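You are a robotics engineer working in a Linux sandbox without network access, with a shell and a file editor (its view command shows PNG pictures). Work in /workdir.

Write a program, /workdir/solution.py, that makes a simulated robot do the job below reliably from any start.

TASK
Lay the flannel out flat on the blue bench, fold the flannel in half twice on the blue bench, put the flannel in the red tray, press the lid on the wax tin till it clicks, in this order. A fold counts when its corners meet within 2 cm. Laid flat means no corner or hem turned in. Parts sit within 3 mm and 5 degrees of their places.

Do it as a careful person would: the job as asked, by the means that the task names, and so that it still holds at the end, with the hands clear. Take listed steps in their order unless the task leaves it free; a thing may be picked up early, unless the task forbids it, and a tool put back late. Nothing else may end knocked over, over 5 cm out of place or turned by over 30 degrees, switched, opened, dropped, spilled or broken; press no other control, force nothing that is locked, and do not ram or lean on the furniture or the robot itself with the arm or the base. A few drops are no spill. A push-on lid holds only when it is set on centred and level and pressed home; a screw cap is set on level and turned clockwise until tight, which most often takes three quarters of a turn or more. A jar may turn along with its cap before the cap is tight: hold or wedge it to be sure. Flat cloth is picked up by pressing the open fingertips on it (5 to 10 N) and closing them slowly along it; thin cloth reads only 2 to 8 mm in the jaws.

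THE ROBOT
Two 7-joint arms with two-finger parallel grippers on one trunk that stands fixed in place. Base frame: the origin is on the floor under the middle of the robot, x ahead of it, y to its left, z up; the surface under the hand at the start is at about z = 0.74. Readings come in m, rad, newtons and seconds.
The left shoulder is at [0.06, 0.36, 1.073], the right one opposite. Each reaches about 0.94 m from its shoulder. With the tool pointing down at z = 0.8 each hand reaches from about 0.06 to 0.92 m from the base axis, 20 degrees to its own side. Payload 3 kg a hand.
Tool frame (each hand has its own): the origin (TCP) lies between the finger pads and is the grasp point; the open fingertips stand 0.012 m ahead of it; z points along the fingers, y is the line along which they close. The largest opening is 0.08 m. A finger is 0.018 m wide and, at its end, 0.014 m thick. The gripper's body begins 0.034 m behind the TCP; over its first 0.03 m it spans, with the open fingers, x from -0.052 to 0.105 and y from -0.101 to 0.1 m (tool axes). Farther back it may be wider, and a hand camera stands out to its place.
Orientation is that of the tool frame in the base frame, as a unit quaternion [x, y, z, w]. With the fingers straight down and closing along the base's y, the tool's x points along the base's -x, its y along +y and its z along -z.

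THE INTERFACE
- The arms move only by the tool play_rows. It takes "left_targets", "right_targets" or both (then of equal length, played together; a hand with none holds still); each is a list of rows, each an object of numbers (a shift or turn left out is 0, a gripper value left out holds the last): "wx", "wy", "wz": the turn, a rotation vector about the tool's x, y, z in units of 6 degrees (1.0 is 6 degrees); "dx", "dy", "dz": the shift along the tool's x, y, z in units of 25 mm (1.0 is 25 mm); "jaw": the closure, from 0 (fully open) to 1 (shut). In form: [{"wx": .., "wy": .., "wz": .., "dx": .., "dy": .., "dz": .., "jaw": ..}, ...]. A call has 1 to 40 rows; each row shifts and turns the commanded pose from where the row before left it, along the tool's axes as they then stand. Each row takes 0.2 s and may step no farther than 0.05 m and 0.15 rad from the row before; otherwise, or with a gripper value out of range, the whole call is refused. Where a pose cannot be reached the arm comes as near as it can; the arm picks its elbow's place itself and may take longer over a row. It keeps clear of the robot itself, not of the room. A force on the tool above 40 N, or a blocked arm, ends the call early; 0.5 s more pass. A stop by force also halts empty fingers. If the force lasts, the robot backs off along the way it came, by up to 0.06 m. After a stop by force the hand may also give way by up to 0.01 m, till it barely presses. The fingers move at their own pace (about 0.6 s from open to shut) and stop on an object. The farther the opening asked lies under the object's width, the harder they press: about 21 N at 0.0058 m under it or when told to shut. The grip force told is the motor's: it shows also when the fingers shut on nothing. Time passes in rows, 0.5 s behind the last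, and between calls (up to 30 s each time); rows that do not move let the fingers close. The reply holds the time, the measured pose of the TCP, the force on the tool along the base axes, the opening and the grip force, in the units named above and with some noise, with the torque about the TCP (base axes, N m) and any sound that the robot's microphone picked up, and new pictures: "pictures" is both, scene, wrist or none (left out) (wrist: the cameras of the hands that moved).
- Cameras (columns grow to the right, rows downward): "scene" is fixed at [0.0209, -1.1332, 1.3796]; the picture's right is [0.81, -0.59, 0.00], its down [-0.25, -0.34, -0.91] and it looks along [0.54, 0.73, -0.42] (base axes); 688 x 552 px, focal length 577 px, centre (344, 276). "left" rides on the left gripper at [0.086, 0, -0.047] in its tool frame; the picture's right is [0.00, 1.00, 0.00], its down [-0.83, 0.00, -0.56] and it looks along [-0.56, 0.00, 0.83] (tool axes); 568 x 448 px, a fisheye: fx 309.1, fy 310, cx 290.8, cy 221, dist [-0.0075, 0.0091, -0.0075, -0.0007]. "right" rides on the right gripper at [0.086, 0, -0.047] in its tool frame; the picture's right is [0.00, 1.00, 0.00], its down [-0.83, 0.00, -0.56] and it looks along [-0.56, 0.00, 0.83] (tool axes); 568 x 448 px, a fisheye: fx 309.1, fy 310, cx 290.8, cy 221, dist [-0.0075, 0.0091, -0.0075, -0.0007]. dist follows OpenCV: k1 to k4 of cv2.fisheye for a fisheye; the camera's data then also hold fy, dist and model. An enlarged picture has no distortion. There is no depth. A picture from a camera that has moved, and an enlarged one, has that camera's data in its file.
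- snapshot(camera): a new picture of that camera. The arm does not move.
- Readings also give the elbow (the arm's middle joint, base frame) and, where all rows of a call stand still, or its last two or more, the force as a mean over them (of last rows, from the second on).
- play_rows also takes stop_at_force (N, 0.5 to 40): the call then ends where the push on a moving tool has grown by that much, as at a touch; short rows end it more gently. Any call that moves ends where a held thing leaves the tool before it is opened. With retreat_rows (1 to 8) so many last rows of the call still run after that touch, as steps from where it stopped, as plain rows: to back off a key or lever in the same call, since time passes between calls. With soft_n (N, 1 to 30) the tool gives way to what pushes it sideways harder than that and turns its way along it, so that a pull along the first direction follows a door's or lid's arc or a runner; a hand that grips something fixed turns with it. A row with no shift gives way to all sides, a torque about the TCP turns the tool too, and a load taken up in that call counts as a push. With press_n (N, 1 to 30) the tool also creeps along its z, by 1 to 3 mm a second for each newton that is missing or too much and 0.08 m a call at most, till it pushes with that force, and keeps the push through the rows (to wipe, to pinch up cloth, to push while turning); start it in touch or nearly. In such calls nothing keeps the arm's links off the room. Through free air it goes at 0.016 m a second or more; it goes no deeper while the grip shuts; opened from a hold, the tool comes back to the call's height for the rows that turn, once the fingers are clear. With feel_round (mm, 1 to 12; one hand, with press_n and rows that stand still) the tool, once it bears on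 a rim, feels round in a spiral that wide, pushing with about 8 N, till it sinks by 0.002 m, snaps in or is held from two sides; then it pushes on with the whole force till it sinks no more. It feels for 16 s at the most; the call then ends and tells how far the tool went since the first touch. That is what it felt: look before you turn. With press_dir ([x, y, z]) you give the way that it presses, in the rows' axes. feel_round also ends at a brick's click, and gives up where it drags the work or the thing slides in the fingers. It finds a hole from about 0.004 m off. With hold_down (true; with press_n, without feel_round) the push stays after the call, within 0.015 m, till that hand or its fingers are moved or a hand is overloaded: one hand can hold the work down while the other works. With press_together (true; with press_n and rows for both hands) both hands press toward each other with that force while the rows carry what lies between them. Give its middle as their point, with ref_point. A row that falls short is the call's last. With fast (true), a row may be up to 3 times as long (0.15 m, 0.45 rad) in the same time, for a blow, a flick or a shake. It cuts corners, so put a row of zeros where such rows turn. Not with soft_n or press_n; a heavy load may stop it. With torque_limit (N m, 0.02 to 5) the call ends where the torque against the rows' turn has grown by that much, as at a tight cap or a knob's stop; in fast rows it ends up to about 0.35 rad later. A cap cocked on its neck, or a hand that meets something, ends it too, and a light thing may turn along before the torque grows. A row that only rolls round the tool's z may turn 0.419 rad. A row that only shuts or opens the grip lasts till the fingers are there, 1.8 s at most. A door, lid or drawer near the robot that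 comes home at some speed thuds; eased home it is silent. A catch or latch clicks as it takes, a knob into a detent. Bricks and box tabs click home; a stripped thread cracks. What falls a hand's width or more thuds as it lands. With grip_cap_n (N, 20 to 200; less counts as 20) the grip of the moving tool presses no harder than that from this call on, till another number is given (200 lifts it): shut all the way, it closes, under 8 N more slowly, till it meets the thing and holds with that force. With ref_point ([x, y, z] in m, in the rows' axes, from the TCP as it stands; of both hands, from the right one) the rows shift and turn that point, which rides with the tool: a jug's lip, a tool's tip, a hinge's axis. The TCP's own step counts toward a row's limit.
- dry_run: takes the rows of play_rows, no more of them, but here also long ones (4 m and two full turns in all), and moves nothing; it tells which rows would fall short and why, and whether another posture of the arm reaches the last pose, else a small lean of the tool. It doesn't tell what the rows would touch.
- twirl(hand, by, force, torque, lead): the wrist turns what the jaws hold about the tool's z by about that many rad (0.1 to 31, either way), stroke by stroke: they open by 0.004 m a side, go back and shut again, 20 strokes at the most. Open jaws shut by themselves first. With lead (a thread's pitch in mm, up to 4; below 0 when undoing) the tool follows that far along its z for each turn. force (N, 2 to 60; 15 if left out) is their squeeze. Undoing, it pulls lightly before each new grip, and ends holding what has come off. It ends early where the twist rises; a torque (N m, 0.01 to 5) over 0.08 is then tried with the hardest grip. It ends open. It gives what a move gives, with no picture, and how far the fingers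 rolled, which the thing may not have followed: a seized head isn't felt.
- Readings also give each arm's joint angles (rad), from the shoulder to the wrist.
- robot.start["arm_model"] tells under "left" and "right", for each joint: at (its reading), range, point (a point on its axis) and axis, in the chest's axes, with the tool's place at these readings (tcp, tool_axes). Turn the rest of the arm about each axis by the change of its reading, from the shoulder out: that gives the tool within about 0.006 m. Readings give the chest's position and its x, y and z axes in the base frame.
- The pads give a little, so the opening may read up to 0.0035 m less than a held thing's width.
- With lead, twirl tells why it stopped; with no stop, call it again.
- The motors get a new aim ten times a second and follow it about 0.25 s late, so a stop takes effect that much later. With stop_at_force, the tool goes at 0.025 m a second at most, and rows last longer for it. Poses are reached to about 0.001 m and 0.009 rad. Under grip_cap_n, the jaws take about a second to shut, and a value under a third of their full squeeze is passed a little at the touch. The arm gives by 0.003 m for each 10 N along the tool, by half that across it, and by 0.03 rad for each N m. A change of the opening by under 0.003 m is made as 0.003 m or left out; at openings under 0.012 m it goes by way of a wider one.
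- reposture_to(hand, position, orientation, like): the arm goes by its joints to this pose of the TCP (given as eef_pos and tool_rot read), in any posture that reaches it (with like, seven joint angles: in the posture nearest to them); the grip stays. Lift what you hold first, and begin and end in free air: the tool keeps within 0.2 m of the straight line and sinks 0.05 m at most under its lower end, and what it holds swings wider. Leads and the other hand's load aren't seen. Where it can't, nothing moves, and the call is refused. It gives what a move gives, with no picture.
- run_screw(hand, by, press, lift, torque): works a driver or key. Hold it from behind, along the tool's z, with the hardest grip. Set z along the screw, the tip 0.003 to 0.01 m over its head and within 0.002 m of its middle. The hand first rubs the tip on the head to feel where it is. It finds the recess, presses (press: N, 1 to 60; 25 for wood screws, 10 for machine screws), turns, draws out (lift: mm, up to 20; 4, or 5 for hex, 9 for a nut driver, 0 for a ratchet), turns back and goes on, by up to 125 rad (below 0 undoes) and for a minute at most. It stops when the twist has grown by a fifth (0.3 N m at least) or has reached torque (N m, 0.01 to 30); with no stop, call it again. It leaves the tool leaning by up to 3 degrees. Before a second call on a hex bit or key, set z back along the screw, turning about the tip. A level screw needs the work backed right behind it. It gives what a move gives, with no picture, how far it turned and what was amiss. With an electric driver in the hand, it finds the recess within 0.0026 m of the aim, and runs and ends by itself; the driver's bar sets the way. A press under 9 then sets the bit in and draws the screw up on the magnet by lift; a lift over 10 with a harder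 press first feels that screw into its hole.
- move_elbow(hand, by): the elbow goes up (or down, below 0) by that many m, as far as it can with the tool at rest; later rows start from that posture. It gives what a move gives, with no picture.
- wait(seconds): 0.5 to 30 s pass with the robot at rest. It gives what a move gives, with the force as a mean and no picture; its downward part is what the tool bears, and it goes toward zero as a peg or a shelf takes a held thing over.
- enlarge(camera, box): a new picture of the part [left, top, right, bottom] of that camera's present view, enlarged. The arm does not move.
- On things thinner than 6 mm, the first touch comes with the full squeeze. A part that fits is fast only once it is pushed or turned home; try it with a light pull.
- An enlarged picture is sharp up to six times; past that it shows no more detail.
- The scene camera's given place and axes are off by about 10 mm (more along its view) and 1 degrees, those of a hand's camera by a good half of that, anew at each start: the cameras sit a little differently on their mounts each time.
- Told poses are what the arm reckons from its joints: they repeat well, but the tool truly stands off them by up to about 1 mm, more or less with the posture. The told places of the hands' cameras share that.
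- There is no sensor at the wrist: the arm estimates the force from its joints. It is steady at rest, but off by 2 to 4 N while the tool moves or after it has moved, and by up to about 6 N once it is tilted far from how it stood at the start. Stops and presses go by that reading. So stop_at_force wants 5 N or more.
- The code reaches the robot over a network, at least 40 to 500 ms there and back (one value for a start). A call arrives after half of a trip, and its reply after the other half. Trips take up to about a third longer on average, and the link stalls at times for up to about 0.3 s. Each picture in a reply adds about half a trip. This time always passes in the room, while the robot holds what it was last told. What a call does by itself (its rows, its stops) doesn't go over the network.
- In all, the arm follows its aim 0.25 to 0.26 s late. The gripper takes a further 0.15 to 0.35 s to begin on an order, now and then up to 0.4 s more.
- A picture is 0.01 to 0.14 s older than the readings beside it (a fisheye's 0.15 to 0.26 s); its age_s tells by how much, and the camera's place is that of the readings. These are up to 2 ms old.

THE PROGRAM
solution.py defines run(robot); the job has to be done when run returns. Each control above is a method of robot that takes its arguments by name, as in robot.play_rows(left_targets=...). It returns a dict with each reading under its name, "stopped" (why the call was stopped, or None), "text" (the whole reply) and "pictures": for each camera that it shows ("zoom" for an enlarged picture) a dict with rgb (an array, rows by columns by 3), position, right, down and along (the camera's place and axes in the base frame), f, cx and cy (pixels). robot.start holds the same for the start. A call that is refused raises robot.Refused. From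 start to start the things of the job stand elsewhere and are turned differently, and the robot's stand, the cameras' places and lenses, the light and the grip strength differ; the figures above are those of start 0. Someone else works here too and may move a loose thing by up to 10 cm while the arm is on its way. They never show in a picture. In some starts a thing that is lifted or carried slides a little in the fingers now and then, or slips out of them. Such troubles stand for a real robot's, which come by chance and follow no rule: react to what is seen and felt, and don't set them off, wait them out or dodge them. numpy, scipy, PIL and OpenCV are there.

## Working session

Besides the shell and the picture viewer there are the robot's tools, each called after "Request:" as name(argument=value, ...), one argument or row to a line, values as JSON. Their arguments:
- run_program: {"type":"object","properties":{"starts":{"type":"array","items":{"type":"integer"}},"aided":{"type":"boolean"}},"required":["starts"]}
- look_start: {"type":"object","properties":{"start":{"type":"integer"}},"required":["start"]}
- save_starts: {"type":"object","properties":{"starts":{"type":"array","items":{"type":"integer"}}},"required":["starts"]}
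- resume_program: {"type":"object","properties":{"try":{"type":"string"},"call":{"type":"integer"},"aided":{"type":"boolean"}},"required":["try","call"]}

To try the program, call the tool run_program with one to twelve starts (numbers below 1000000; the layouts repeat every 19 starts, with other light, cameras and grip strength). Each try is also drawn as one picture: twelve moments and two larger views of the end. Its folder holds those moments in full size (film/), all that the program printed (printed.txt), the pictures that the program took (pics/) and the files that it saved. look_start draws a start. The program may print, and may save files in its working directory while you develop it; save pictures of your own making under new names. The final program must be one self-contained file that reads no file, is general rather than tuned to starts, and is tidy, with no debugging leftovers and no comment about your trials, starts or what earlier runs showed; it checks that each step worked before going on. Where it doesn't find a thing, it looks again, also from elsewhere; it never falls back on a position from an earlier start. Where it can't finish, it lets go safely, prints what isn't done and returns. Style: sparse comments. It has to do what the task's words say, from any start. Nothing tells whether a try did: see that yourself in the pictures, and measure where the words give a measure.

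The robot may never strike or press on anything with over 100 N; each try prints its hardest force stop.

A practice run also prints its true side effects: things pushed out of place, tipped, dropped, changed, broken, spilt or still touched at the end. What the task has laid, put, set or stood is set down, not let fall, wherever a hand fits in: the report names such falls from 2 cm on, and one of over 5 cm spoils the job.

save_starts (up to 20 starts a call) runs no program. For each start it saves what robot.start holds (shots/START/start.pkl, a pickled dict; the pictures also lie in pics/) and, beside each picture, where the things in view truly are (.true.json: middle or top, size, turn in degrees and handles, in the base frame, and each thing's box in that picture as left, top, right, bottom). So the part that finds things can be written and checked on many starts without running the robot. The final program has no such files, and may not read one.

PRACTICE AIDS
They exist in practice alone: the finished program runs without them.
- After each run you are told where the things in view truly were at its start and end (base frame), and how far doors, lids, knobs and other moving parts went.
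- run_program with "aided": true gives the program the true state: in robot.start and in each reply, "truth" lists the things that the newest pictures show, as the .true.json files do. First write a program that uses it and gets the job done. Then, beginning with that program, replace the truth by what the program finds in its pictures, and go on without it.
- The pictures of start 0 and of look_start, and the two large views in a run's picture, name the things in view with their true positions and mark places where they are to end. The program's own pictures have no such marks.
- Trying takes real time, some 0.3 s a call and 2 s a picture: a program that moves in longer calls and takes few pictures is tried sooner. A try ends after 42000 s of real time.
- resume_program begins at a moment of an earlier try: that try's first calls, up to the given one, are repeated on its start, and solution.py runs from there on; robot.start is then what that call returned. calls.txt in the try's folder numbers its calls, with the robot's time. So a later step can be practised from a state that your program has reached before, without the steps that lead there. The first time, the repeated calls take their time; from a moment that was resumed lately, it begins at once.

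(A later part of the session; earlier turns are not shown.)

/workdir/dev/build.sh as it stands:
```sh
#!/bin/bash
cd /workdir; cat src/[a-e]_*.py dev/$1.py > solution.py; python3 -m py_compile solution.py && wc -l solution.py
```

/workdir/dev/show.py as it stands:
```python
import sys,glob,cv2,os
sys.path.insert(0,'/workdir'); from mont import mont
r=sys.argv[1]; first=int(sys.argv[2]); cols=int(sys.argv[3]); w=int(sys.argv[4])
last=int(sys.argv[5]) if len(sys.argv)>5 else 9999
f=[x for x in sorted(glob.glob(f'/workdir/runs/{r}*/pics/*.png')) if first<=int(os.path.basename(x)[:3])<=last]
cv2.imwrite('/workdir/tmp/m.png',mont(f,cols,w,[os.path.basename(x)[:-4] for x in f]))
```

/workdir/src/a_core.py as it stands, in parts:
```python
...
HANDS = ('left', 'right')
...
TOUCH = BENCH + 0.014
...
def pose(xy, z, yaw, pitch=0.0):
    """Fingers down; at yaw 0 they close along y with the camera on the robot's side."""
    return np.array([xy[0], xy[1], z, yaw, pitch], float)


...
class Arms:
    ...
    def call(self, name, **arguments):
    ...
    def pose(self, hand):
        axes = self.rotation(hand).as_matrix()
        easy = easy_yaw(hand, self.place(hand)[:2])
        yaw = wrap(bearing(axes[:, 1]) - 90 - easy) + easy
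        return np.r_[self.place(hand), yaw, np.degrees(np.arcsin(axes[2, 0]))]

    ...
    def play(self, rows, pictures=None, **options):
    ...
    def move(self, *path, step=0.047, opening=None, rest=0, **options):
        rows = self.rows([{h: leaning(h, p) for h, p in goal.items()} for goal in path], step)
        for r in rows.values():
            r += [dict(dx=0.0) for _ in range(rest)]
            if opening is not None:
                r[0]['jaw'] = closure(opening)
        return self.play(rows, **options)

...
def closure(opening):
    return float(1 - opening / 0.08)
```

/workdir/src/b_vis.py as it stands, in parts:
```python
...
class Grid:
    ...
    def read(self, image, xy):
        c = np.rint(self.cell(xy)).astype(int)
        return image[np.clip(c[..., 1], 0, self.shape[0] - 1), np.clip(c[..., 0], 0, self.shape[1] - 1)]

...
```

View /workdir/tmp/m.png

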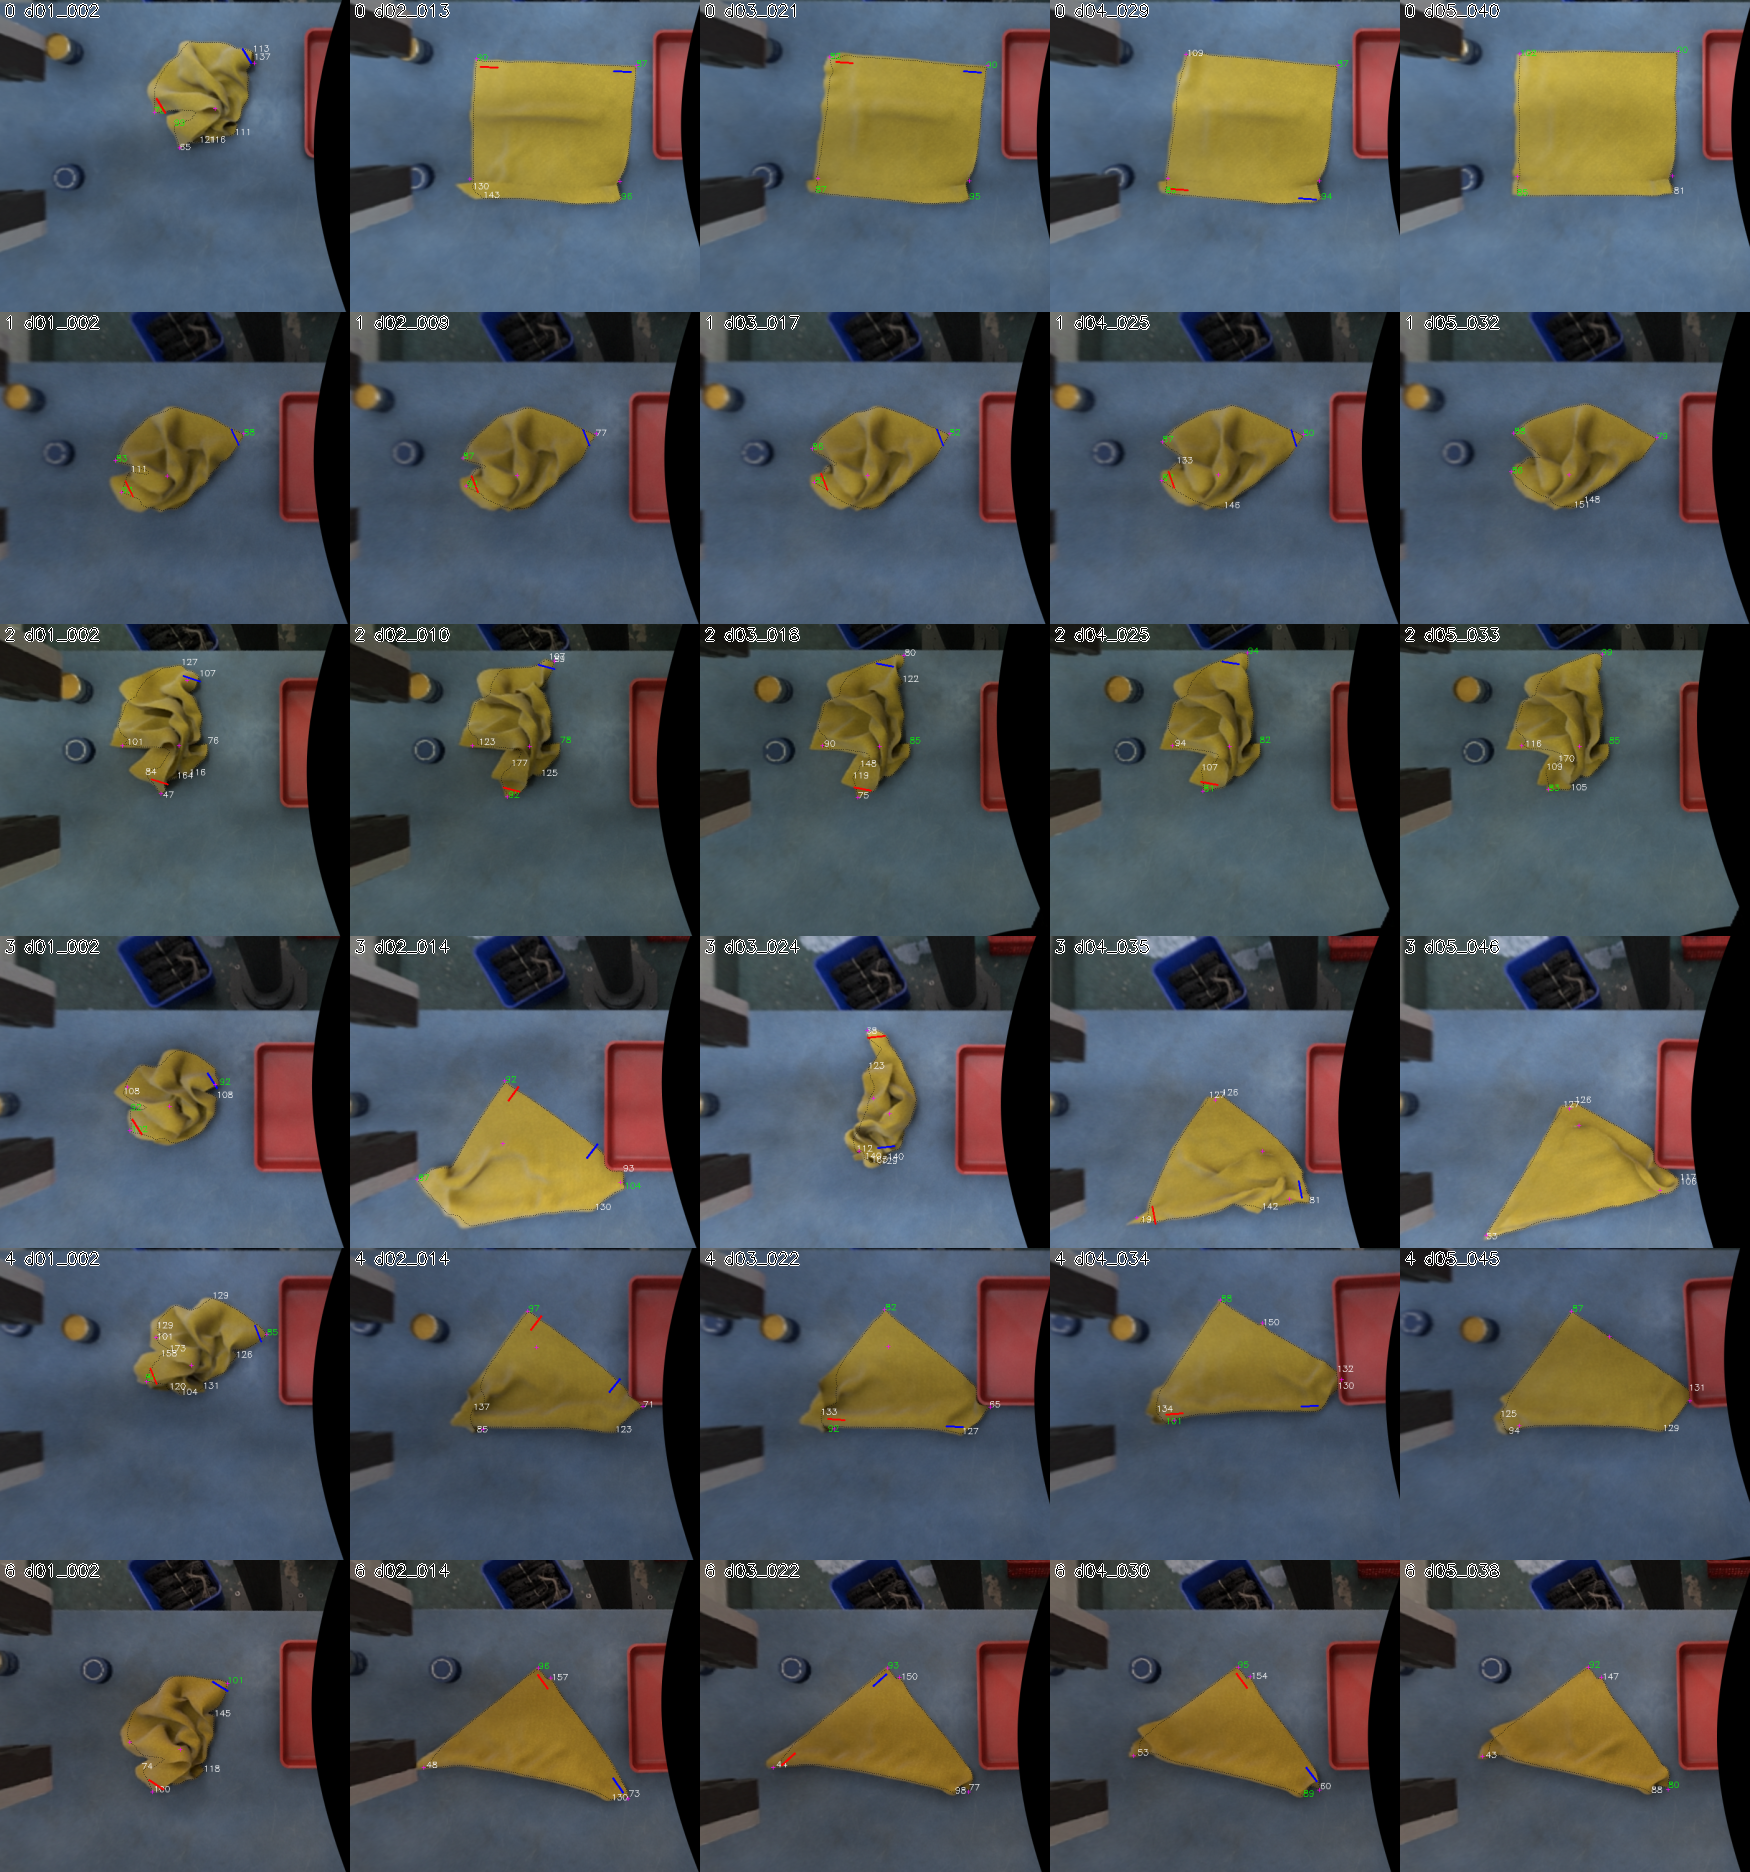

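```bash
cd /workdir; for s in 1 2 3 4 6; do echo == $s; grep -v -E "TRUE|BARE|FLAT|STATE|SITE" runs/007_start$s/log.txt | python3 -c "
import sys,re
L=sys.stdin.read().split('\n')
for i,l in enumerate(L):
    if l.startswith(('MISHAP','TAUT','CAL','BENCH')): print(l[:150])
    if l.startswith('HOLD'):
        print(l[:16])
        for m in L[i+2:i+6]:
            m=re.sub(r'play_rows|real=\S+|stop=None','',m); m=re.sub(r'stop=stopped in (.{20}).*?l:',r'STOP \1 l:',m); print('  ',re.sub(r' +',' ',m)[:230])
    if 'stop=stopped' in l and 'limit' in l: print('  !!',re.sub(r' +',' ',l)[:400])
"; done
```

```text
== 1
CAL 1218 764 array([ 0.0053, -0.0052, -0.0025, -0.009 ,  0.0077, -0.0063,  0.0049,  0.006 , -0.0018,  0.013 , -0.0014, -0.002 , -0.0002])
BENCH 0.7397979480944653 0.358 (array([0.553, 0.233]), 0.0) [ 0.432 -0.412] [ 0.544 -0.354]
HOLD rim_holds 0
   #4 t=12.7 l:[ 0.5104 0.0102 0.7585 -63.8529 -0.0366] F[-0.8, -2.1, 1.1] w0.0363 g0.0 r:[ 0.6183 -0.2102 0.7591 115.8915 -0.2794] F[-1.8, -0.9, 0.8] w0.0357 g0.1
   #5 t=21.2 l:[ 0.5105 0.0094 0.7537 -64.1078 -0.2549] F[-1.5, -3.0, 6.7] w0.0 g29.3 r:[ 0.6196 -0.2097 0.7552 115.8913 -0.2431] F[-0.8, 0.3, 7.3] w0.0 g28.5
   #6 t=22.0 l:[ 0.5105 0.0094 0.7537 -64.1078 -0.2549] F[-1.4, -3.2, 6.4] w0.0 g28.8 r:[ 0.6196 -0.2097 0.7552 115.8913 -0.2431] F[-0.8, 0.3, 7.3] w0.0 g28.3
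   #7 t=23.1 l:[ 0.5105 0.0115 0.7715 -63.5978 0.0974] F[-2.9, -2.5, 0.4] w0.0 g28.2 r:[ 0.6169 -0.21 0.7706 116.4024 -0.074 ] F[-0.6, -0.4, -0.4] w0.0 g29.6
MISHAP a hand has lost the flannel
HOLD rim_holds 0
   #11 t=31.7 l:[ 0.5114 0.0124 0.759 -67.5708 -0.0315] F[-1.1, -1.1, 0.1] w0.0355 g0.1 r:[ 0.6092 -0.221 0.7595 112.4291 -0.0637] F[0.3, -1.3, 0.1] w0.0355 g0.1
   #12 t=38.8 l:[ 0.512 0.0127 0.7538 -67.1576 -0.0955] F[-0.3, -2.8, 6.8] w0.0013 g1.1 r:[ 0.61 -0.2205 0.7546 112.7467 -0.0949] F[-0.4, -0.5, 6.6] w0.0002 g0.3
   #13 t=39.6 l:[ 0.512 0.0127 0.7538 -67.1576 -0.0955] F[-0.4, -2.7, 7.2] w0.0013 g1.8 r:[ 0.61 -0.2205 0.7546 112.7467 -0.0949] F[-0.3, -0.5, 6.3] w0.0002 g1.1
   #14 t=40.5 l:[ 0.5112 0.0134 0.7707 -67.5709 0.159 ] F[-2.0, -2.7, 0.5] w0.0008 g0.1 r:[ 0.6075 -0.2208 0.7697 112.8424 -0.0321] F[-1.4, -1.2, 0.2] w0.0 g0.0
MISHAP a hand has lost the flannel
HOLD rim_holds 0
   #19 t=49.9 l:[ 0.5116 0.0202 0.7588 -69.2234 -0.1235] F[-2.3, -1.9, -0.2] w0.0361 g0.1 r:[ 0.6028 -0.2217 0.7598 111.0304 -0.1241] F[-1.7, -0.1, 0.8] w0.0365 g0.1
   #20 t=58.1 l:[ 0.5125 0.0204 0.7537 -69.2234 -0.1886] F[-2.6, 0.1, 8.0] w0.0011 g1.1 r:[ 0.6041 -0.2214 0.7558 110.9358 0. ] F[-0.5, 0.1, 7.0] w0.0 g28.6
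   #21 t=59.0 l:[ 0.5125 0.0204 0.7537 -69.2234 -0.1886] F[-2.5, -0.1, 7.9] w0.0011 g1.0 r:[ 0.6041 -0.2214 0.7558 110.9358 0. ] F[-0.5, 0.1, 7.1] w0.0 g29.1
   #22 t=59.9 l:[ 0.5105 0.0218 0.7702 -69.2235 0.2537] F[-0.1, -0.6, -0.5] w0.0008 g0.1 r:[ 0.6011 -0.2213 0.7701 110.9351 0.1654] F[-1.1, -1.3, -0.3] w0.0 g28.8
MISHAP a hand has lost the flannel
HOLD rim_holds 0
   #27 t=69.0 l:[ 0.5121 0.0284 0.7596 -71.6087 0.2011] F[-3.1, -2.8, -0.8] w0.0361 g0.0 r:[ 0.5989 -0.2269 0.759 108.9648 -0.12 ] F[0.3, -0.9, 0.3] w0.0363 g0.0
   #28 t=76.0 l:[ 0.5123 0.0279 0.7539 -71.0356 0.1331] F[-1.0, -1.0, 5.9] w0.0 g29.6 r:[ 0.6005 -0.2264 0.7553 108.3913 -0.2011] F[0.0, -0.4, 8.0] w0.0 g28.7
   #29 t=76.9 l:[ 0.5123 0.0279 0.7539 -71.0356 0.1331] F[-1.0, -1.1, 6.0] w0.0 g27.8 r:[ 0.6005 -0.2264 0.7553 108.3913 -0.2011] F[0.0, -0.4, 8.0] w0.0 g29.0
   #30 t=77.9 l:[ 0.5118 0.029 0.7698 -71.6084 0.1341] F[-2.4, -1.6, 0.6] w0.0 g28.5 r:[ 0.5976 -0.2282 0.7705 108.9645 0.0399] F[-0.2, -0.3, 0.4] w0.0 g28.7
MISHAP a hand has lost the flannel
== 2
CAL 1294 996 array([ 0.0055,  0.0074,  0.0023, -0.0136,  0.0016, -0.0059, -0.0055,  0.0035,  0.002 , -0.0019,  0.0045,  0.008 ,  0.0007])
BENCH 0.7406667532193194 0.31 (array([0.501, 0.231]), 0.0) [ 0.388 -0.312] [ 0.514 -0.31 ]
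HOLD rim_holds 0
   #4 t=14.4 l:[ 0.364 -0.0806 0.7596 -17.4922 0.3399] F[0.6, 1.9, 2.8] w0.0363 g0.2 r:[ 0.5792 -0.1476 0.7601 162.7515 -0.0172] F[-0.8, 0.4, 0.6] w0.0355 g0.1
   #5 t=21.9 l:[ 0.3646 -0.0807 0.755 -17.3617 0.1132] F[1.1, 0.1, 7.2] w0.0056 g14.0 r:[ 0.5793 -0.1471 0.7552 162.7514 0.0515] F[-0.6, -1.3, 7.2] w0.0004 g1.4
   #6 t=22.9 l:[ 0.3646 -0.0807 0.7551 -17.3617 0.1132] F[1.0, 0.2, 7.0] w0.0056 g14.5 r:[ 0.5793 -0.1471 0.7552 162.7514 0.0515] F[-0.7, -1.3, 7.4] w0.0004 g1.2
   #7 t=24.0 l:[ 0.3632 -0.0803 0.7714 -17.3616 0.2265] F[-0.2, 1.0, 1.8] w0.0025 g8.5 r:[ 0.5778 -0.1477 0.7704 162.865 0.0621] F[-0.6, -0.3, 0.4] w0.0 g0.1
MISHAP a hand has lost the flannel
HOLD rim_holds 0
   #12 t=35.4 l:[ 0.3391 -0.0708 0.7597 -15.984 0.4381] F[0.3, 1.5, 1.6] w0.0355 g0.1 r:[ 0.5957 -0.143 0.7592 163.9019 0.016 ] F[-0.4, 0.8, -0.4] w0.036 g0.1
   #13 t=43.4 l:[ 0.3387 -0.0715 0.7541 -15.9842 0.3246] F[0.6, 0.1, 6.9] w0.0025 g7.1 r:[ 0.596 -0.1426 0.754 164.1292 0.2113] F[-0.9, -0.1, 8.5] w0.0 g15.6
   #14 t=44.4 l:[ 0.3387 -0.0715 0.7541 -15.9844 0.2111] F[0.7, 0.2, 7.1] w0.0025 g7.3 r:[ 0.5959 -0.1426 0.7541 164.1292 0.2113] F[-0.8, -0.2, 8.4] w0.0 g16.0
   #15 t=45.5 l:[ 0.3395 -0.07 0.7715 -15.9845 -0.0976] F[-0.7, 0.7, 1.0] w0.0025 g7.0 r:[ 0.5947 -0.1444 0.7703 164.1289 0. ] F[-0.7, 0.5, 0.1] w0.0 g15.8
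MISHAP a hand has lost the flannel
HOLD rim_holds 0
   #20 t=58.9 l:[ 0.3359 -0.0945 0.7593 -10.4407 -0.0104] F[-1.0, -1.0, 1.6] w0.0355 g0.0 r:[ 0.5938 -0.1407 0.7589 169.9009 -0.2586] F[-1.0, 1.1, 1.3] w0.036 g0.2
   #21 t=71.1 l:[ 0.3357 -0.0948 0.7543 -10.4408 0.0313] F[1.3, 0.8, 7.8] w0.0 g0.1 r:[ 0.5943 -0.1403 0.7539 169.7873 -0.2385] F[-0.9, -0.1, 6.7] w0.0011 g2.3
   #22 t=72.0 l:[ 0.3357 -0.0948 0.7543 -10.4408 0.0313] F[1.3, 0.7, 7.7] w0.0 g0.3 r:[ 0.5943 -0.1403 0.7539 169.7873 -0.2385] F[-0.9, -0.1, 6.8] w0.0011 g1.8
   #23 t=73.0 l:[ 0.3353 -0.0931 0.7717 -9.8699 -0.3426] F[0.9, 1.0, 0.9] w0.0 g0.1 r:[ 0.5918 -0.1416 0.7704 169.7876 -0.3424] F[-0.5, -0.2, -0.7] w0.0001 g0.1
MISHAP a hand has lost the flannel
HOLD rim_holds 0
   #27 t=84.1 l:[ 0.33 -0.1037 0.7581 -9.6415 0.2285] F[0.3, 1.2, 1.7] w0.036 g0.0 r:[ 0.5827 -0.1483 0.7589 170.1296 -0.2481] F[-0.9, 0.8, 1.7] w0.0362 g0.1
   #28 t=92.0 l:[ 0.3304 -0.1047 0.7543 -9.6418 0.1335] F[-1.6, 4.5, 7.2] w0.0016 g1.2 r:[ 0.5834 -0.147 0.755 170.0156 -0.1341] F[-1.1, 0.4, 7.6] w0.0042 g3.9
   #29 t=93.0 l:[ 0.3304 -0.1047 0.7543 -9.6418 0.1335] F[-1.6, 4.4, 7.2] w0.0016 g1.1 r:[ 0.5834 -0.147 0.755 170.0156 -0.1341] F[-1.2, 0.4, 7.8] w0.0042 g3.7
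   #30 t=94.5 l:[ 0.3304 -0.102 0.7715 -9.984 0.0942] F[-0.5, 1.2, -0.5] w0.0 g15.4 r:[ 0.5817 -0.1485 0.7703 170.0157 0.0299] F[-0.7, 0.6, -1.0] w0.0024 g19.5
MISHAP a hand has lost the flannel
== 3
CAL 980 652 array([ 0.0005,  0.0018, -0.0029, -0.0072, -0.0068,  0.0085,  0.0005,  0.0005,  0.0065,  0.003 , -0.0134,  0.003 , -0.    ])
BENCH 0.7399695533593056 0.40800000000000003 (array([0.601, 0.182]), 0.0) [ 0.6   -0.466] [ 0.772 -0.46 ]
HOLD rim_holds 0
   #4 t=14.0 l:[ 0.5517 -0.0376 0.7594 -58.9215 -0.0563] F[0.3, -1.7, 0.1] w0.0363 g0.0 r:[ 0.6482 -0.1939 0.7597 121.4348 -0.2999] F[-1.1, 2.1, 0.3] w0.0363 g0.0
   #5 t=21.8 l:[ 0.5522 -0.0384 0.7542 -58.8219 -0.3122] F[-1.1, -1.4, 7.1] w0.0051 g3.9 r:[ 0.6493 -0.1943 0.7548 121.5899 -0.1677] F[-0.2, 2.4, 6.9] w0.0065 g8.8
   #6 t=22.8 l:[ 0.5522 -0.0384 0.7542 -58.8219 -0.3122] F[-1.0, -1.3, 7.1] w0.0051 g3.7 r:[ 0.6493 -0.1943 0.7548 121.5899 -0.1677] F[-0.3, 2.5, 7.1] w0.0065 g7.7
   #7 t=24.5 l:[ 0.5512 -0.0373 0.7702 -58.6662 0.3681] F[-0.2, -1.9, -0.1] w0.0027 g24.3 r:[ 0.6464 -0.1951 0.7705 121.5906 -0.1441] F[-0.6, 1.9, -0.3] w0.003 g23.9
TAUT 0.40938008012115096 6.127534557852696 was 0.18402445489662514
  !! #11 play_rows t=40.5 real=54.9 stop=stopped in row 19 (left hand): the force on the tool passed its limit at 40 N (the readings are from after the stop); the commanded pose is now the me l:[ 0.7362 0.0579 0.7845 -81.9733 -0.0525] F[0.9, -2.1, 2.7] w0.0027 g23.8 r:[ 0.7899 -0.3296 0.7722 98.2773 -0.4452] F[-1.4, 1.9, -1.4] w0.003 g23.8
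MISHAP stopped in row 19 (left hand): the force on the tool passed its limit at 40 N (the readings are from after the stop); the commanded pose is now
HOLD hem_holds 0
   #16 t=52.5 l:[ 0.6986 0.0243 0.7598 -126.255 0.1022] F[-0.9, -0.3, -1.2] w0.0362 g0.0 r:[ 0.5786 -0.1399 0.7594 54.1555 -0. ] F[0.4, -0.1, -0.3] w0.0357 g0.0
   #17 t=60.7 l:[ 0.6998 0.0227 0.754 -126.2538 -0.259 ] F[-1.0, -2.9, 6.6] w0.0029 g4.2 r:[ 0.5799 -0.1386 0.7536 54.2576 0.0523] F[1.4, 2.0, 7.4] w0.0019 g23.4
   #18 t=61.7 l:[ 0.6998 0.0227 0.754 -126.4077 -0.2582] F[-0.9, -3.0, 6.6] w0.0029 g3.8 r:[ 0.5799 -0.1386 0.7536 54.2576 0.0523] F[1.1, 2.1, 7.3] w0.0019 g24.8
   #19 t=62.7 l:[ 0.6963 0.0251 0.7677 -125.5883 -0.0467] F[0.0, -2.7, -2.7] w0.0029 g4.3 r:[ 0.5779 -0.1404 0.7699 53.7451 -0. ] F[2.9, 3.8, -1.5] w0.0019 g24.0
MISHAP a hand has lost the flannel
HOLD rim_holds 0
   #26 t=89.0 l:[ 0.6899 -0.0917 0.76 -175.1849 -0.1241] F[0.3, -0.8, 0.3] w0.0362 g0.0 r:[ 0.4602 -0.1115 0.7594 4.9292 -0.1096] F[-0.8, 0.4, 0.0] w0.0358 g0.1
   #27 t=97.6 l:[ 0.6904 -0.0926 0.757 -175.0709 0.1046] F[1.6, -2.1, 6.7] w0.0078 g9.8 r:[ 0.4608 -0.1111 0.7548 5.044 -0.234 ] F[-0.8, 1.6, 6.5] w0.0032 g5.8
   #28 t=98.5 l:[ 0.6904 -0.0926 0.757 -175.0709 0.1046] F[1.6, -2.1, 6.6] w0.0078 g9.9 r:[ 0.4608 -0.1111 0.7548 5.044 -0.234 ] F[-0.6, 1.4, 6.3] w0.0032 g5.4
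   #29 t=99.5 l:[ 0.6894 -0.0913 0.769 -175.0707 0. ] F[1.1, -1.3, -0.8] w0.0063 g6.7 r:[ 0.4595 -0.1126 0.7705 5.0438 0.1145] F[-0.1, 0.2, -0.3] w0.0029 g5.1
TAUT 0.3080584360149873 4.6246548665708325 was 0.23086792761230396
HOLD rim_holds 0
   #37 t=126.2 l:[ 0.7789 0.0411 0.7594 -80.0219 0. ] F[1.1, -1.5, -0.9] w0.0357 g0.1 r:[ 0.8327 -0.2637 0.7586 100.1395 -0.1614] F[-0.4, 0.4, 0.6] w0.0364 g0.1
   #38 t=134.0 l:[ 0.7795 0.0412 0.7554 -79.86 -0.2636] F[-1.6, 0.0, 6.9] w0.007 g9.7 r:[ 0.8334 -0.2631 0.7538 100.1391 -0.1328] F[-0.8, -0.3, 7.5] w0.0034 g6.2
   #39 t=135.0 l:[ 0.7795 0.0412 0.7554 -79.86 -0.2636] F[-1.5, 0.0, 6.8] w0.007 g9.5 r:[ 0.8334 -0.2631 0.7538 100.1391 -0.1328] F[-0.9, -0.3, 7.6] w0.0034 g7.0
   #40 t=136.5 l:[ 0.7777 0.042 0.7686 -79.7784 -1.6737] F[0.9, -0.7, -1.6] w0.0029 g23.7 r:[ 0.8322 -0.2637 0.769 100.14 -0.2636] F[-0.1, -0.5, -2.2] w0.0032 g6.2
TAUT 0.41263214852941354 4.725882841025571 was 0.30974344222275313
== 4
CAL 1261 996 array([ 0.0062, -0.0025, -0.0046, -0.0116, -0.0075,  0.0106,  0.0044, -0.0021, -0.0023,  0.0041, -0.0122, -0.0041,  0.    ])
BENCH 0.7400034439585336 0.26 (array([0.45 , 0.229]), 0.0) [ 0.424 -0.298] [ 0.408 -0.44 ]
HOLD rim_holds 0
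   #4 t=13.6 l:[ 0.4284 0.0574 0.759 -67.9843 -0.1281] F[-1.2, -0.3, 2.0] w0.0356 g0.1 r:[ 0.517 -0.159 0.7591 112.175 0. ] F[0.0, 1.4, 2.5] w0.0361 g0.1
   #5 t=18.9 l:[ 0.4285 0.0574 0.7541 -67.7298 0.0313] F[-3.0, 0.6, 13.0] w0.0022 g31.8 r:[ 0.5173 -0.1593 0.7589 112.0154 -0.1922] F[-1.8, -0.3, 8.5] w0.0026 g31.8
   #6 t=19.8 l:[ 0.4285 0.0574 0.7541 -67.5709 -0.0637] F[-4.1, 0.9, 11.6] w0.0022 g31.7 r:[ 0.5172 -0.1593 0.759 112.0157 -0.1281] F[-1.5, -0.2, 8.2] w0.0026 g32.3
   #7 t=20.7 l:[ 0.4282 0.0589 0.7698 -67.5703 0.222 ] F[-2.1, -0.1, 0.3] w0.0022 g32.0 r:[ 0.5174 -0.1595 0.7714 112.0159 -0.0641] F[-0.3, -0.6, 0.6] w0.0026 g32.2
TAUT 0.3989008022052601 4.75 was 0.23546761985462036
  !! #11 play_rows t=35.2 real=46.7 stop=stopped in row 19 (left hand): the force on the tool passed its limit at 40 N (the readings are from after the stop); the commanded pose is now the me l:[ 0.5785 0.1081 0.7855 -90.0004 -0.081 ] F[0.0, -2.2, -2.0] w0.0022 g32.1 r:[ 0.5786 -0.2779 0.7808 90.1612 0.2425] F[-0.3, 2.3, 2.0] w0.0026 g31.8
MISHAP stopped in row 19 (left hand): the force on the tool passed its limit at 40 N (the readings are from after the stop); the commanded pose is now
  !! #12 play_rows t=36.3 real=13.5 stop=stopped in row 1 (left hand): the force on the tool passed its limit at 45 N (the readings are from after the stop); the commanded pose is now the mea l:[ 0.5828 0.1053 0.7838 -89.9182 -0.2432] F[-6.6, 0.4, 32.1] w0.0022 g32.2 r:[ 0.5793 -0.2762 0.7704 90.3233 0.242 ] F[0.0, 3.3, -0.5] w0.0026 g31.9
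HOLD hem_holds 0
   #16 t=47.0 l:[ 0.5366 0.0718 0.7585 -128.4077 0.3062] F[-1.3, 0.8, 0.1] w0.0363 g0.1 r:[ 0.4063 -0.0927 0.7598 51.439 0.0535] F[1.8, 0.9, 0.9] w0.0363 g0.0
   #17 t=51.1 l:[ 0.5372 0.0714 0.754 -128.4081 0.3595] F[-2.6, -2.0, 6.1] w0.0022 g31.7 r:[ 0.4072 -0.0925 0.7538 51.3357 -0.1033] F[-0.3, 0.7, 6.8] w0.0 g24.9
   #18 t=52.1 l:[ 0.5372 0.0714 0.754 -128.4081 0.3595] F[-2.5, -2.1, 6.2] w0.0022 g31.9 r:[ 0.4072 -0.0925 0.7538 51.3357 -0.1033] F[-0.5, 0.5, 6.9] w0.0 g25.0
   #19 t=53.0 l:[ 0.5356 0.0733 0.7704 -128.408 -0.0034] F[0.0, 0.1, -2.7] w0.0022 g32.2 r:[ 0.4048 -0.0922 0.7708 51.9514 -0. ] F[-1.4, -0.6, 1.4] w0.0 g24.8
MISHAP a hand has lost the flannel
HOLD hem_holds 0
   #24 t=64.0 l:[ 0.6239 0.0497 0.7654 -3.3213 -0.2157] F[-0.9, -0.7, 10.6] w0.0352 g0.0 r:[ 0.6074 -0.1963 0.7601 -3.5513 0.118 ] F[0.0, 1.4, 2.4] w0.0356 g0.1
   #25 t=66.6 l:[ 0.6213 0.0353 0.7574 -3.3226 0.1245] F[-1.0, -0.4, 1.4] w0.0055 g4.0 r:[ 0.6096 -0.18 0.758 -3.5513 0.0142] F[0.5, -1.4, 8.9] w0.0048 g4.2
   #26 t=67.5 l:[ 0.6213 0.0354 0.7574 -3.3226 0.1245] F[-1.0, -0.5, 1.2] w0.0055 g4.0 r:[ 0.6096 -0.18 0.758 -3.5513 0.0142] F[0.5, -1.2, 8.9] w0.0048 g4.3
   #27 t=69.0 l:[ 0.6213 0.0346 0.7731 -3.3222 -0.0066] F[-2.3, 0.0, -2.2] w0.0053 g3.5 r:[ 0.6078 -0.1803 0.771 -3.0932 -0.0062] F[-1.5, 1.9, 1.3] w0.002 g32.4
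TAUT 0.3642001235584634 5.1 was 0.21539288887018343
  !! #31 play_rows t=83.5 real=33.2 stop=stopped in row 19 (left hand): the force on the tool passed its limit at 40 N (the readings are from after the stop); the commanded pose is now the me l:[0.5769 0.0911 0.781 0.1129 0.5726] F[0.0, -1.9, -1.7] w0.0055 g4.5 r:[ 0.5772 -0.2592 0.7803 0.2306 0.459 ] F[-1.0, 2.3, -1.2] w0.002 g31.9
MISHAP stopped in row 19 (left hand): the force on the tool passed its limit at 40 N (the readings are from after the stop); the commanded pose is now
HOLD hem_holds 0
   #36 t=95.6 l:[ 0.579 0.0607 0.7594 3.2077 -0. ] F[-1.4, 0.4, 0.9] w0.0354 g0.2 r:[ 0.5965 -0.2205 0.759 3.4366 0.1111] F[-2.0, 1.4, 1.6] w0.0363 g0.1
   #37 t=98.3 l:[0.5804 0.0448 0.7554 3.5508 0.3399] F[0.7, 1.6, 4.7] w0.0046 g6.2 r:[ 0.5969 -0.2038 0.7578 3.2079 -0.2322] F[-1.0, 1.5, 10.4] w0.0066 g19.9
   #38 t=99.2 l:[0.5804 0.0448 0.7554 3.5508 0.3399] F[0.7, 1.3, 4.7] w0.0046 g6.1 r:[ 0.5969 -0.2038 0.7578 3.2079 -0.2322] F[-1.1, 1.6, 10.2] w0.0066 g19.3
   #39 t=100.7 l:[ 0.5791 0.0456 0.7711 3.0934 -0.2321] F[-2.2, 0.3, 0.6] w0.0044 g5.0 r:[ 0.5927 -0.2055 0.7686 3.5512 0.3434] F[0.3, 0.0, -0.2] w0.0046 g32.1
TAUT 0.2942006118280518 4.0 was 0.2506167473594739
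== 6
CAL 1189 882 array([ 0.0057,  0.0003, -0.0004, -0.0075,  0.0012, -0.0065,  0.0008, -0.002 ,  0.0072, -0.0014,  0.0037,  0.0021, -0.0001])
BENCH 0.7398786657004705 0.358 (array([0.548, 0.231]), 0.0) [ 0.466 -0.468] [ 0.48  -0.276]
HOLD rim_holds 0
   #4 t=15.4 l:[ 0.514 -0.0222 0.759 -32.8826 0.0324] F[-1.1, -0.3, 1.6] w0.0362 g0.1 r:[ 0.7184 -0.1539 0.7597 147.1173 -0.1424] F[1.8, 1.3, 0.2] w0.0362 g0.0
   #5 t=28.0 l:[ 0.5142 -0.0225 0.7539 -33.103 -0.3175] F[-0.7, -1.1, 6.1] w0.0027 g5.2 r:[ 0.7197 -0.1534 0.7541 146.6447 -0.3182] F[-1.0, -1.9, 7.5] w0.0019 g34.6
   #6 t=29.3 l:[ 0.5142 -0.0225 0.7539 -32.9932 -0.3173] F[-0.5, -1.2, 6.1] w0.0027 g4.9 r:[ 0.7197 -0.1534 0.7541 146.7544 -0.241 ] F[-1.0, -2.0, 7.8] w0.0019 g34.6
   #7 t=30.6 l:[ 0.5136 -0.0199 0.7706 -33.1024 0.2522] F[0.7, -0.6, -1.1] w0.0026 g4.0 r:[ 0.7171 -0.1546 0.7702 147.2275 -0.0776] F[0.1, 0.5, -1.5] w0.0019 g35.1
TAUT 0.46870052272213225 3.5 was 0.2443644818708316
  !! #11 play_rows t=48.3 real=44.5 stop=stopped in row 19 (left hand): the force on the tool passed its limit at 40 N (the readings are from after the stop); the commanded pose is now the me l:[ 0.6714 0.1563 0.7824 -90.0803 0.1616] F[3.0, -1.7, 4.8] w0.0027 g4.5 r:[ 0.6695 -0.3032 0.7762 90.1621 -0.0007] F[0.6, 1.7, -1.0] w0.0019 g34.3
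MISHAP stopped in row 19 (left hand): the force on the tool passed its limit at 40 N (the readings are from after the stop); the commanded pose is now
HOLD hem_holds 0
   #16 t=65.7 l:[ 0.7202 0.0788 0.7587 -53.5907 -0.4606] F[-0.2, -2.6, 2.4] w0.0357 g0.0 r:[ 0.5032 -0.0785 0.7593 -54.0013 -0.0019] F[0.2, 0.7, -1.1] w0.0359 g0.1
   #17 t=68.4 l:[ 0.7074 0.0684 0.7545 -53.7448 -0.6147] F[-0.1, 0.0, 6.0] w0.008 g19.0 r:[ 0.5154 -0.0694 0.7548 -53.8989 -0.1524] F[0.2, -0.4, 8.0] w0.0 g21.2
   #18 t=69.8 l:[ 0.7073 0.0685 0.7545 -53.7447 -0.4607] F[0.0, 0.0, 5.9] w0.008 g18.3 r:[ 0.5154 -0.0694 0.7548 -53.8989 -0.1524] F[0.2, -0.4, 7.9] w0.0 g21.5
   #19 t=71.5 l:[ 0.7067 0.07 0.7713 -53.745 0.0504] F[0.5, -0.6, 0.7] w0.0024 g35.2 r:[ 0.5167 -0.0691 0.7709 -54.0007 0.2543] F[0.7, 2.3, -0.8] w0.0 g22.0
MISHAP a hand has lost the flannel
HOLD hem_holds 0
   #24 t=87.5 l:[ 0.5008 -0.1057 0.7591 40.7099 -0.0277] F[-0.1, -0.2, 2.2] w0.0364 g0.1 r:[ 0.6655 -0.2958 0.7585 40.7099 0.1074] F[1.5, 0.1, -1.6] w0.0364 g0.1
   #25 t=90.3 l:[ 0.5106 -0.1172 0.7548 40.71 0.0398] F[-2.1, -2.2, 3.5] w0.0 g25.9 r:[ 0.6566 -0.2836 0.7551 40.9637 -0.5366] F[1.7, 1.1, 7.3] w0.0075 g6.1
   #26 t=91.5 l:[ 0.5106 -0.1172 0.7548 40.71 0.0398] F[-2.1, -2.2, 3.5] w0.0 g25.9 r:[ 0.6566 -0.2836 0.7551 40.9637 -0.5366] F[1.7, 1.0, 7.1] w0.0075 g6.4
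   #27 t=93.2 l:[ 0.5108 -0.1166 0.7733 40.71 0.0398] F[-1.4, -2.2, 1.2] w0.0 g25.2 r:[ 0.6533 -0.2838 0.7703 40.9646 0.1073] F[0.5, 1.0, -1.1] w0.0036 g35.0
MISHAP a hand has lost the flannel
HOLD hem_holds 0
   #32 t=109.9 l:[ 0.6977 0.0651 0.7592 -53.2326 0.0513] F[1.6, 0.6, 1.8] w0.0364 g0.0 r:[ 0.501 -0.0809 0.7593 -53.2326 -0.0513] F[1.7, 1.2, 1.7] w0.0359 g0.1
   #33 t=112.7 l:[ 0.6848 0.0561 0.7546 -53.335 -0.1024] F[1.5, -0.9, 4.4] w0.0026 g34.8 r:[ 0.5147 -0.0718 0.7555 -53.6428 -0.1023] F[0.7, 1.5, 2.1] w0.0 g27.0
   #34 t=113.8 l:[ 0.6848 0.0561 0.7546 -53.335 -0.1024] F[1.5, -1.0, 4.3] w0.0026 g34.9 r:[ 0.5147 -0.0718 0.7554 -53.6428 -0.1023] F[0.7, 1.5, 2.2] w0.0 g27.2
   #35 t=115.0 l:[ 0.6831 0.0558 0.772 -53.3865 0. ] F[-0.6, -2.6, 1.8] w0.0026 g35.2 r:[ 0.5142 -0.0705 0.7734 -53.0789 -0.0512] F[1.4, 2.0, -0.9] w0.0 g26.7
MISHAP a hand has lost the flannel
```

```bash
cd /workdir; cat > dev/p1.py <<'E'


def xp(a, poses, w, n, force=7, pics=None, gather=0.0, **kw):
    hs = list(poses)
    up = lambda z: {h: np.r_[p[:2], z, p[3:]] for h, p in poses.items()}
    a.move(up(0.80), up(TOUCH + 0.012), up(TOUCH + 0.002), opening=w)
    a.play({h: [dict(dx=0.0)] * 3 for h in hs}, press_n=force, hold_down=True, pictures=pics)

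def run(robot):
    a = Arms(robot)
    a.move({'left': pose([0.62, 0.0], 0.9, -90), 'right': pose([0.62, -0.29], 0.9, 90)}, opening=0.07)
    P = {'left': pose([0.62, -0.005], 0, -90), 'right': pose([0.62, -0.285], 0, 90)}
    xp(a, P, 0.07, 0, pics='wrist')
    for w in (0.06, 0.05, 0.035, 0.02, 0):
        a.play({h: [dict(jaw=closure(w))] for h in HANDS}, press_n=7)
        for h in HANDS:
            a.call('enlarge', camera=h, box=[140, 220, 440, 448])
    a.move({h: np.r_[p[:2], 0.80, p[3:]] for h, p in P.items()}, pictures='wrist')
E
dev/build.sh p1
```

```text
932 solution.py
```

Request:
resume_program(
  try="004_start3",
  call=26,
  aided=true,
)

```text
start 3: the program ran to its end; ended at 95 s after 19 calls; force stops 0; side effects: bf flannel is still touched; picture: runs/008_start3/film.png
truly, at the start (base frame, m): flannel middle [0.6, -0.114, 0.759], its own corners [[0.605, -0.126, 0.743], [0.656, -0.209, 0.741], [0.565, -0.215, 0.741], [0.559, -0.031, 0.741]], 27% lying open; blue bench top [0.748, -0.25, 0.74], turned -90.0 degrees; red tray top [0.6, 0.18, 0.744], turned -90.0 degrees; wax tin middle [0.599, -0.466, 0.753], turned -139.0 degrees; wax tin lid middle [0.77, -0.459, 0.746], turned 63.0 degrees; red tray middle [0.6, 0.18, 0.755], turned -90.0 degrees
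truly, at the end (base frame, m): flannel middle [0.678, -0.146, 0.756], its own corners [[0.57, -0.311, 0.741], [0.806, -0.312, 0.741], [0.826, 0.007, 0.742], [0.594, 0.011, 0.761]], 71% lying open; blue bench top [0.748, -0.25, 0.74], turned -90.0 degrees; red tray top [0.6, 0.18, 0.744], turned -90.0 degrees; wax tin lid middle [0.77, -0.459, 0.746], turned 63.0 degrees; red tray middle [0.6, 0.18, 0.755], turned -90.0 degrees
```

```bash
cd /workdir; r=$(ls runs | tail -1); grep -v enlarge runs/$r/log.txt | cut -c1-250; python3 dev/show.py $r 1 4 440
```

```text
#1 play_rows t=71.7 real=4.3 stop=None l:[  0.6201  -0.0001   0.9005 -89.9998  -0.2431] F[1.1, -0.5, -1.3] w0.0705 g0.0 r:[ 0.6196 -0.2897  0.9004 90.1621  0.1621] F[-1.4, 0.8, 0.6] w0.0696 g0.1
    TRUE [[0.521, -0.311, 0.741], [0.849, -0.279, 0.741], [0.852, 0.013, 0.742], [0.558, 0.006, 0.754]] 0.91 0.761
#2 play_rows t=73.5 real=7.0 stop=None l:[  0.6199  -0.005    0.7552 -89.9183   0.486 ] F[0.8, -1.3, -1.8] w0.0705 g0.0 r:[ 0.6208 -0.2859  0.7556 90.1621 -0.0002] F[-0.2, 0.8, 0.3] w0.0696 g0.1
    TRUE [[0.521, -0.311, 0.741], [0.849, -0.279, 0.741], [0.852, 0.013, 0.742], [0.557, 0.006, 0.754]] 0.91 0.761
#3 play_rows t=75.3 real=20.6 stop=None l:[  0.6209  -0.005    0.754  -90.0002   0.2431] F[0.4, 0.0, 7.2] w0.0691 g0.1 r:[ 0.6213 -0.2858  0.7536 90.1621  0.1621] F[-2.5, 1.2, 8.0] w0.0698 g0.1
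    TRUE [[0.521, -0.311, 0.741], [0.849, -0.279, 0.741], [0.852, 0.013, 0.742], [0.559, 0.006, 0.754]] 0.91 0.759
#4 play_rows t=77.8 real=26.4 stop=None l:[  0.6209  -0.0051   0.754  -89.8379  -0.0002] F[-1.3, 0.0, 8.1] w0.058 g1.2 r:[ 0.6219 -0.286   0.7541 89.676   0.2429] F[-1.1, 1.0, 5.9] w0.0598 g0.8
    TRUE [[0.527, -0.312, 0.741], [0.848, -0.284, 0.741], [0.852, 0.013, 0.742], [0.564, 0.005, 0.754]] 0.91 0.758
    TRUE [[0.527, -0.312, 0.741], [0.848, -0.284, 0.741], [0.852, 0.013, 0.742], [0.564, 0.005, 0.754]] 0.91 0.758
    TRUE [[0.527, -0.312, 0.741], [0.848, -0.284, 0.741], [0.852, 0.013, 0.742], [0.563, 0.005, 0.754]] 0.91 0.758
#7 play_rows t=80.5 real=16.6 stop=None l:[  0.6214  -0.0051   0.754  -89.9192   0.0808] F[-1.7, 0.7, 7.6] w0.0493 g0.1 r:[ 0.622  -0.286   0.754  89.6761  0.405 ] F[-1.8, -0.6, 7.8] w0.0503 g0.4
    TRUE [[0.532, -0.312, 0.741], [0.844, -0.296, 0.741], [0.853, 0.013, 0.742], [0.569, 0.006, 0.754]] 0.9 0.76
    TRUE [[0.532, -0.312, 0.741], [0.844, -0.296, 0.741], [0.853, 0.013, 0.742], [0.569, 0.006, 0.754]] 0.9 0.76
    TRUE [[0.532, -0.312, 0.741], [0.844, -0.296, 0.741], [0.853, 0.013, 0.742], [0.569, 0.006, 0.754]] 0.9 0.76
#10 play_rows t=83.8 real=25.3 stop=None l:[  0.6205  -0.0049   0.754  -90.0009   0.4052] F[0.1, -0.8, 5.8] w0.0342 g1.3 r:[ 0.622  -0.286   0.7541 90.      0.    ] F[-2.2, 0.8, 8.0] w0.0333 g1.0
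    TRUE [[0.541, -0.313, 0.741], [0.836, -0.306, 0.741], [0.853, 0.012, 0.742], [0.575, 0.006, 0.754]] 0.87 0.77
    TRUE [[0.54, -0.313, 0.741], [0.836, -0.306, 0.741], [0.853, 0.012, 0.742], [0.575, 0.006, 0.754]] 0.87 0.769
    TRUE [[0.54, -0.313, 0.741], [0.836, -0.306, 0.741], [0.853, 0.012, 0.742], [0.575, 0.006, 0.754]] 0.87 0.769
#13 play_rows t=86.4 real=12.7 stop=None l:[  0.6202  -0.0053   0.7541 -90.0009   0.3242] F[1.0, -0.8, 5.9] w0.0189 g0.4 r:[ 0.6215 -0.286   0.754  90.0005  0.2431] F[-1.5, 1.2, 7.1] w0.0184 g0.8
    TRUE [[0.548, -0.313, 0.741], [0.829, -0.309, 0.741], [0.846, 0.012, 0.742], [0.582, 0.005, 0.754]] 0.85 0.772
    TRUE [[0.548, -0.313, 0.741], [0.829, -0.309, 0.741], [0.846, 0.012, 0.742], [0.582, 0.005, 0.754]] 0.85 0.772
    TRUE [[0.548, -0.313, 0.741], [0.829, -0.309, 0.741], [0.846, 0.012, 0.742], [0.582, 0.005, 0.754]] 0.85 0.772
#16 play_rows t=93.0 real=71.3 stop=None l:[  0.6207  -0.005    0.7541 -90.0009   0.2431] F[0.1, -1.1, 6.9] w0.0037 g8.8 r:[ 0.6217 -0.2857  0.754  90.0009  0.2431] F[-1.0, 1.4, 7.2] w0.0029 g9.8
    TRUE [[0.556, -0.312, 0.741], [0.821, -0.311, 0.741], [0.839, 0.012, 0.742], [0.59, 0.004, 0.754]] 0.81 0.774
    TRUE [[0.556, -0.312, 0.741], [0.821, -0.311, 0.741], [0.839, 0.012, 0.742], [0.59, 0.004, 0.754]] 0.81 0.774
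    TRUE [[0.556, -0.312, 0.741], [0.821, -0.311, 0.741], [0.839, 0.012, 0.742], [0.59, 0.004, 0.754]] 0.81 0.774
#19 play_rows t=95.1 real=23.4 stop=None l:[  0.6195  -0.005    0.7954 -90.0808   0.0808] F[0.3, 0.0, -1.0] w0.0037 g8.1 r:[ 0.6197 -0.2849  0.796  90.0005 -0.1621] F[-0.8, -0.2, -0.8] w0.0029 g9.9
    TRUE [[0.57, -0.311, 0.741], [0.806, -0.312, 0.741], [0.826, 0.007, 0.742], [0.595, 0.011, 0.761]] 0.71 0.816
```

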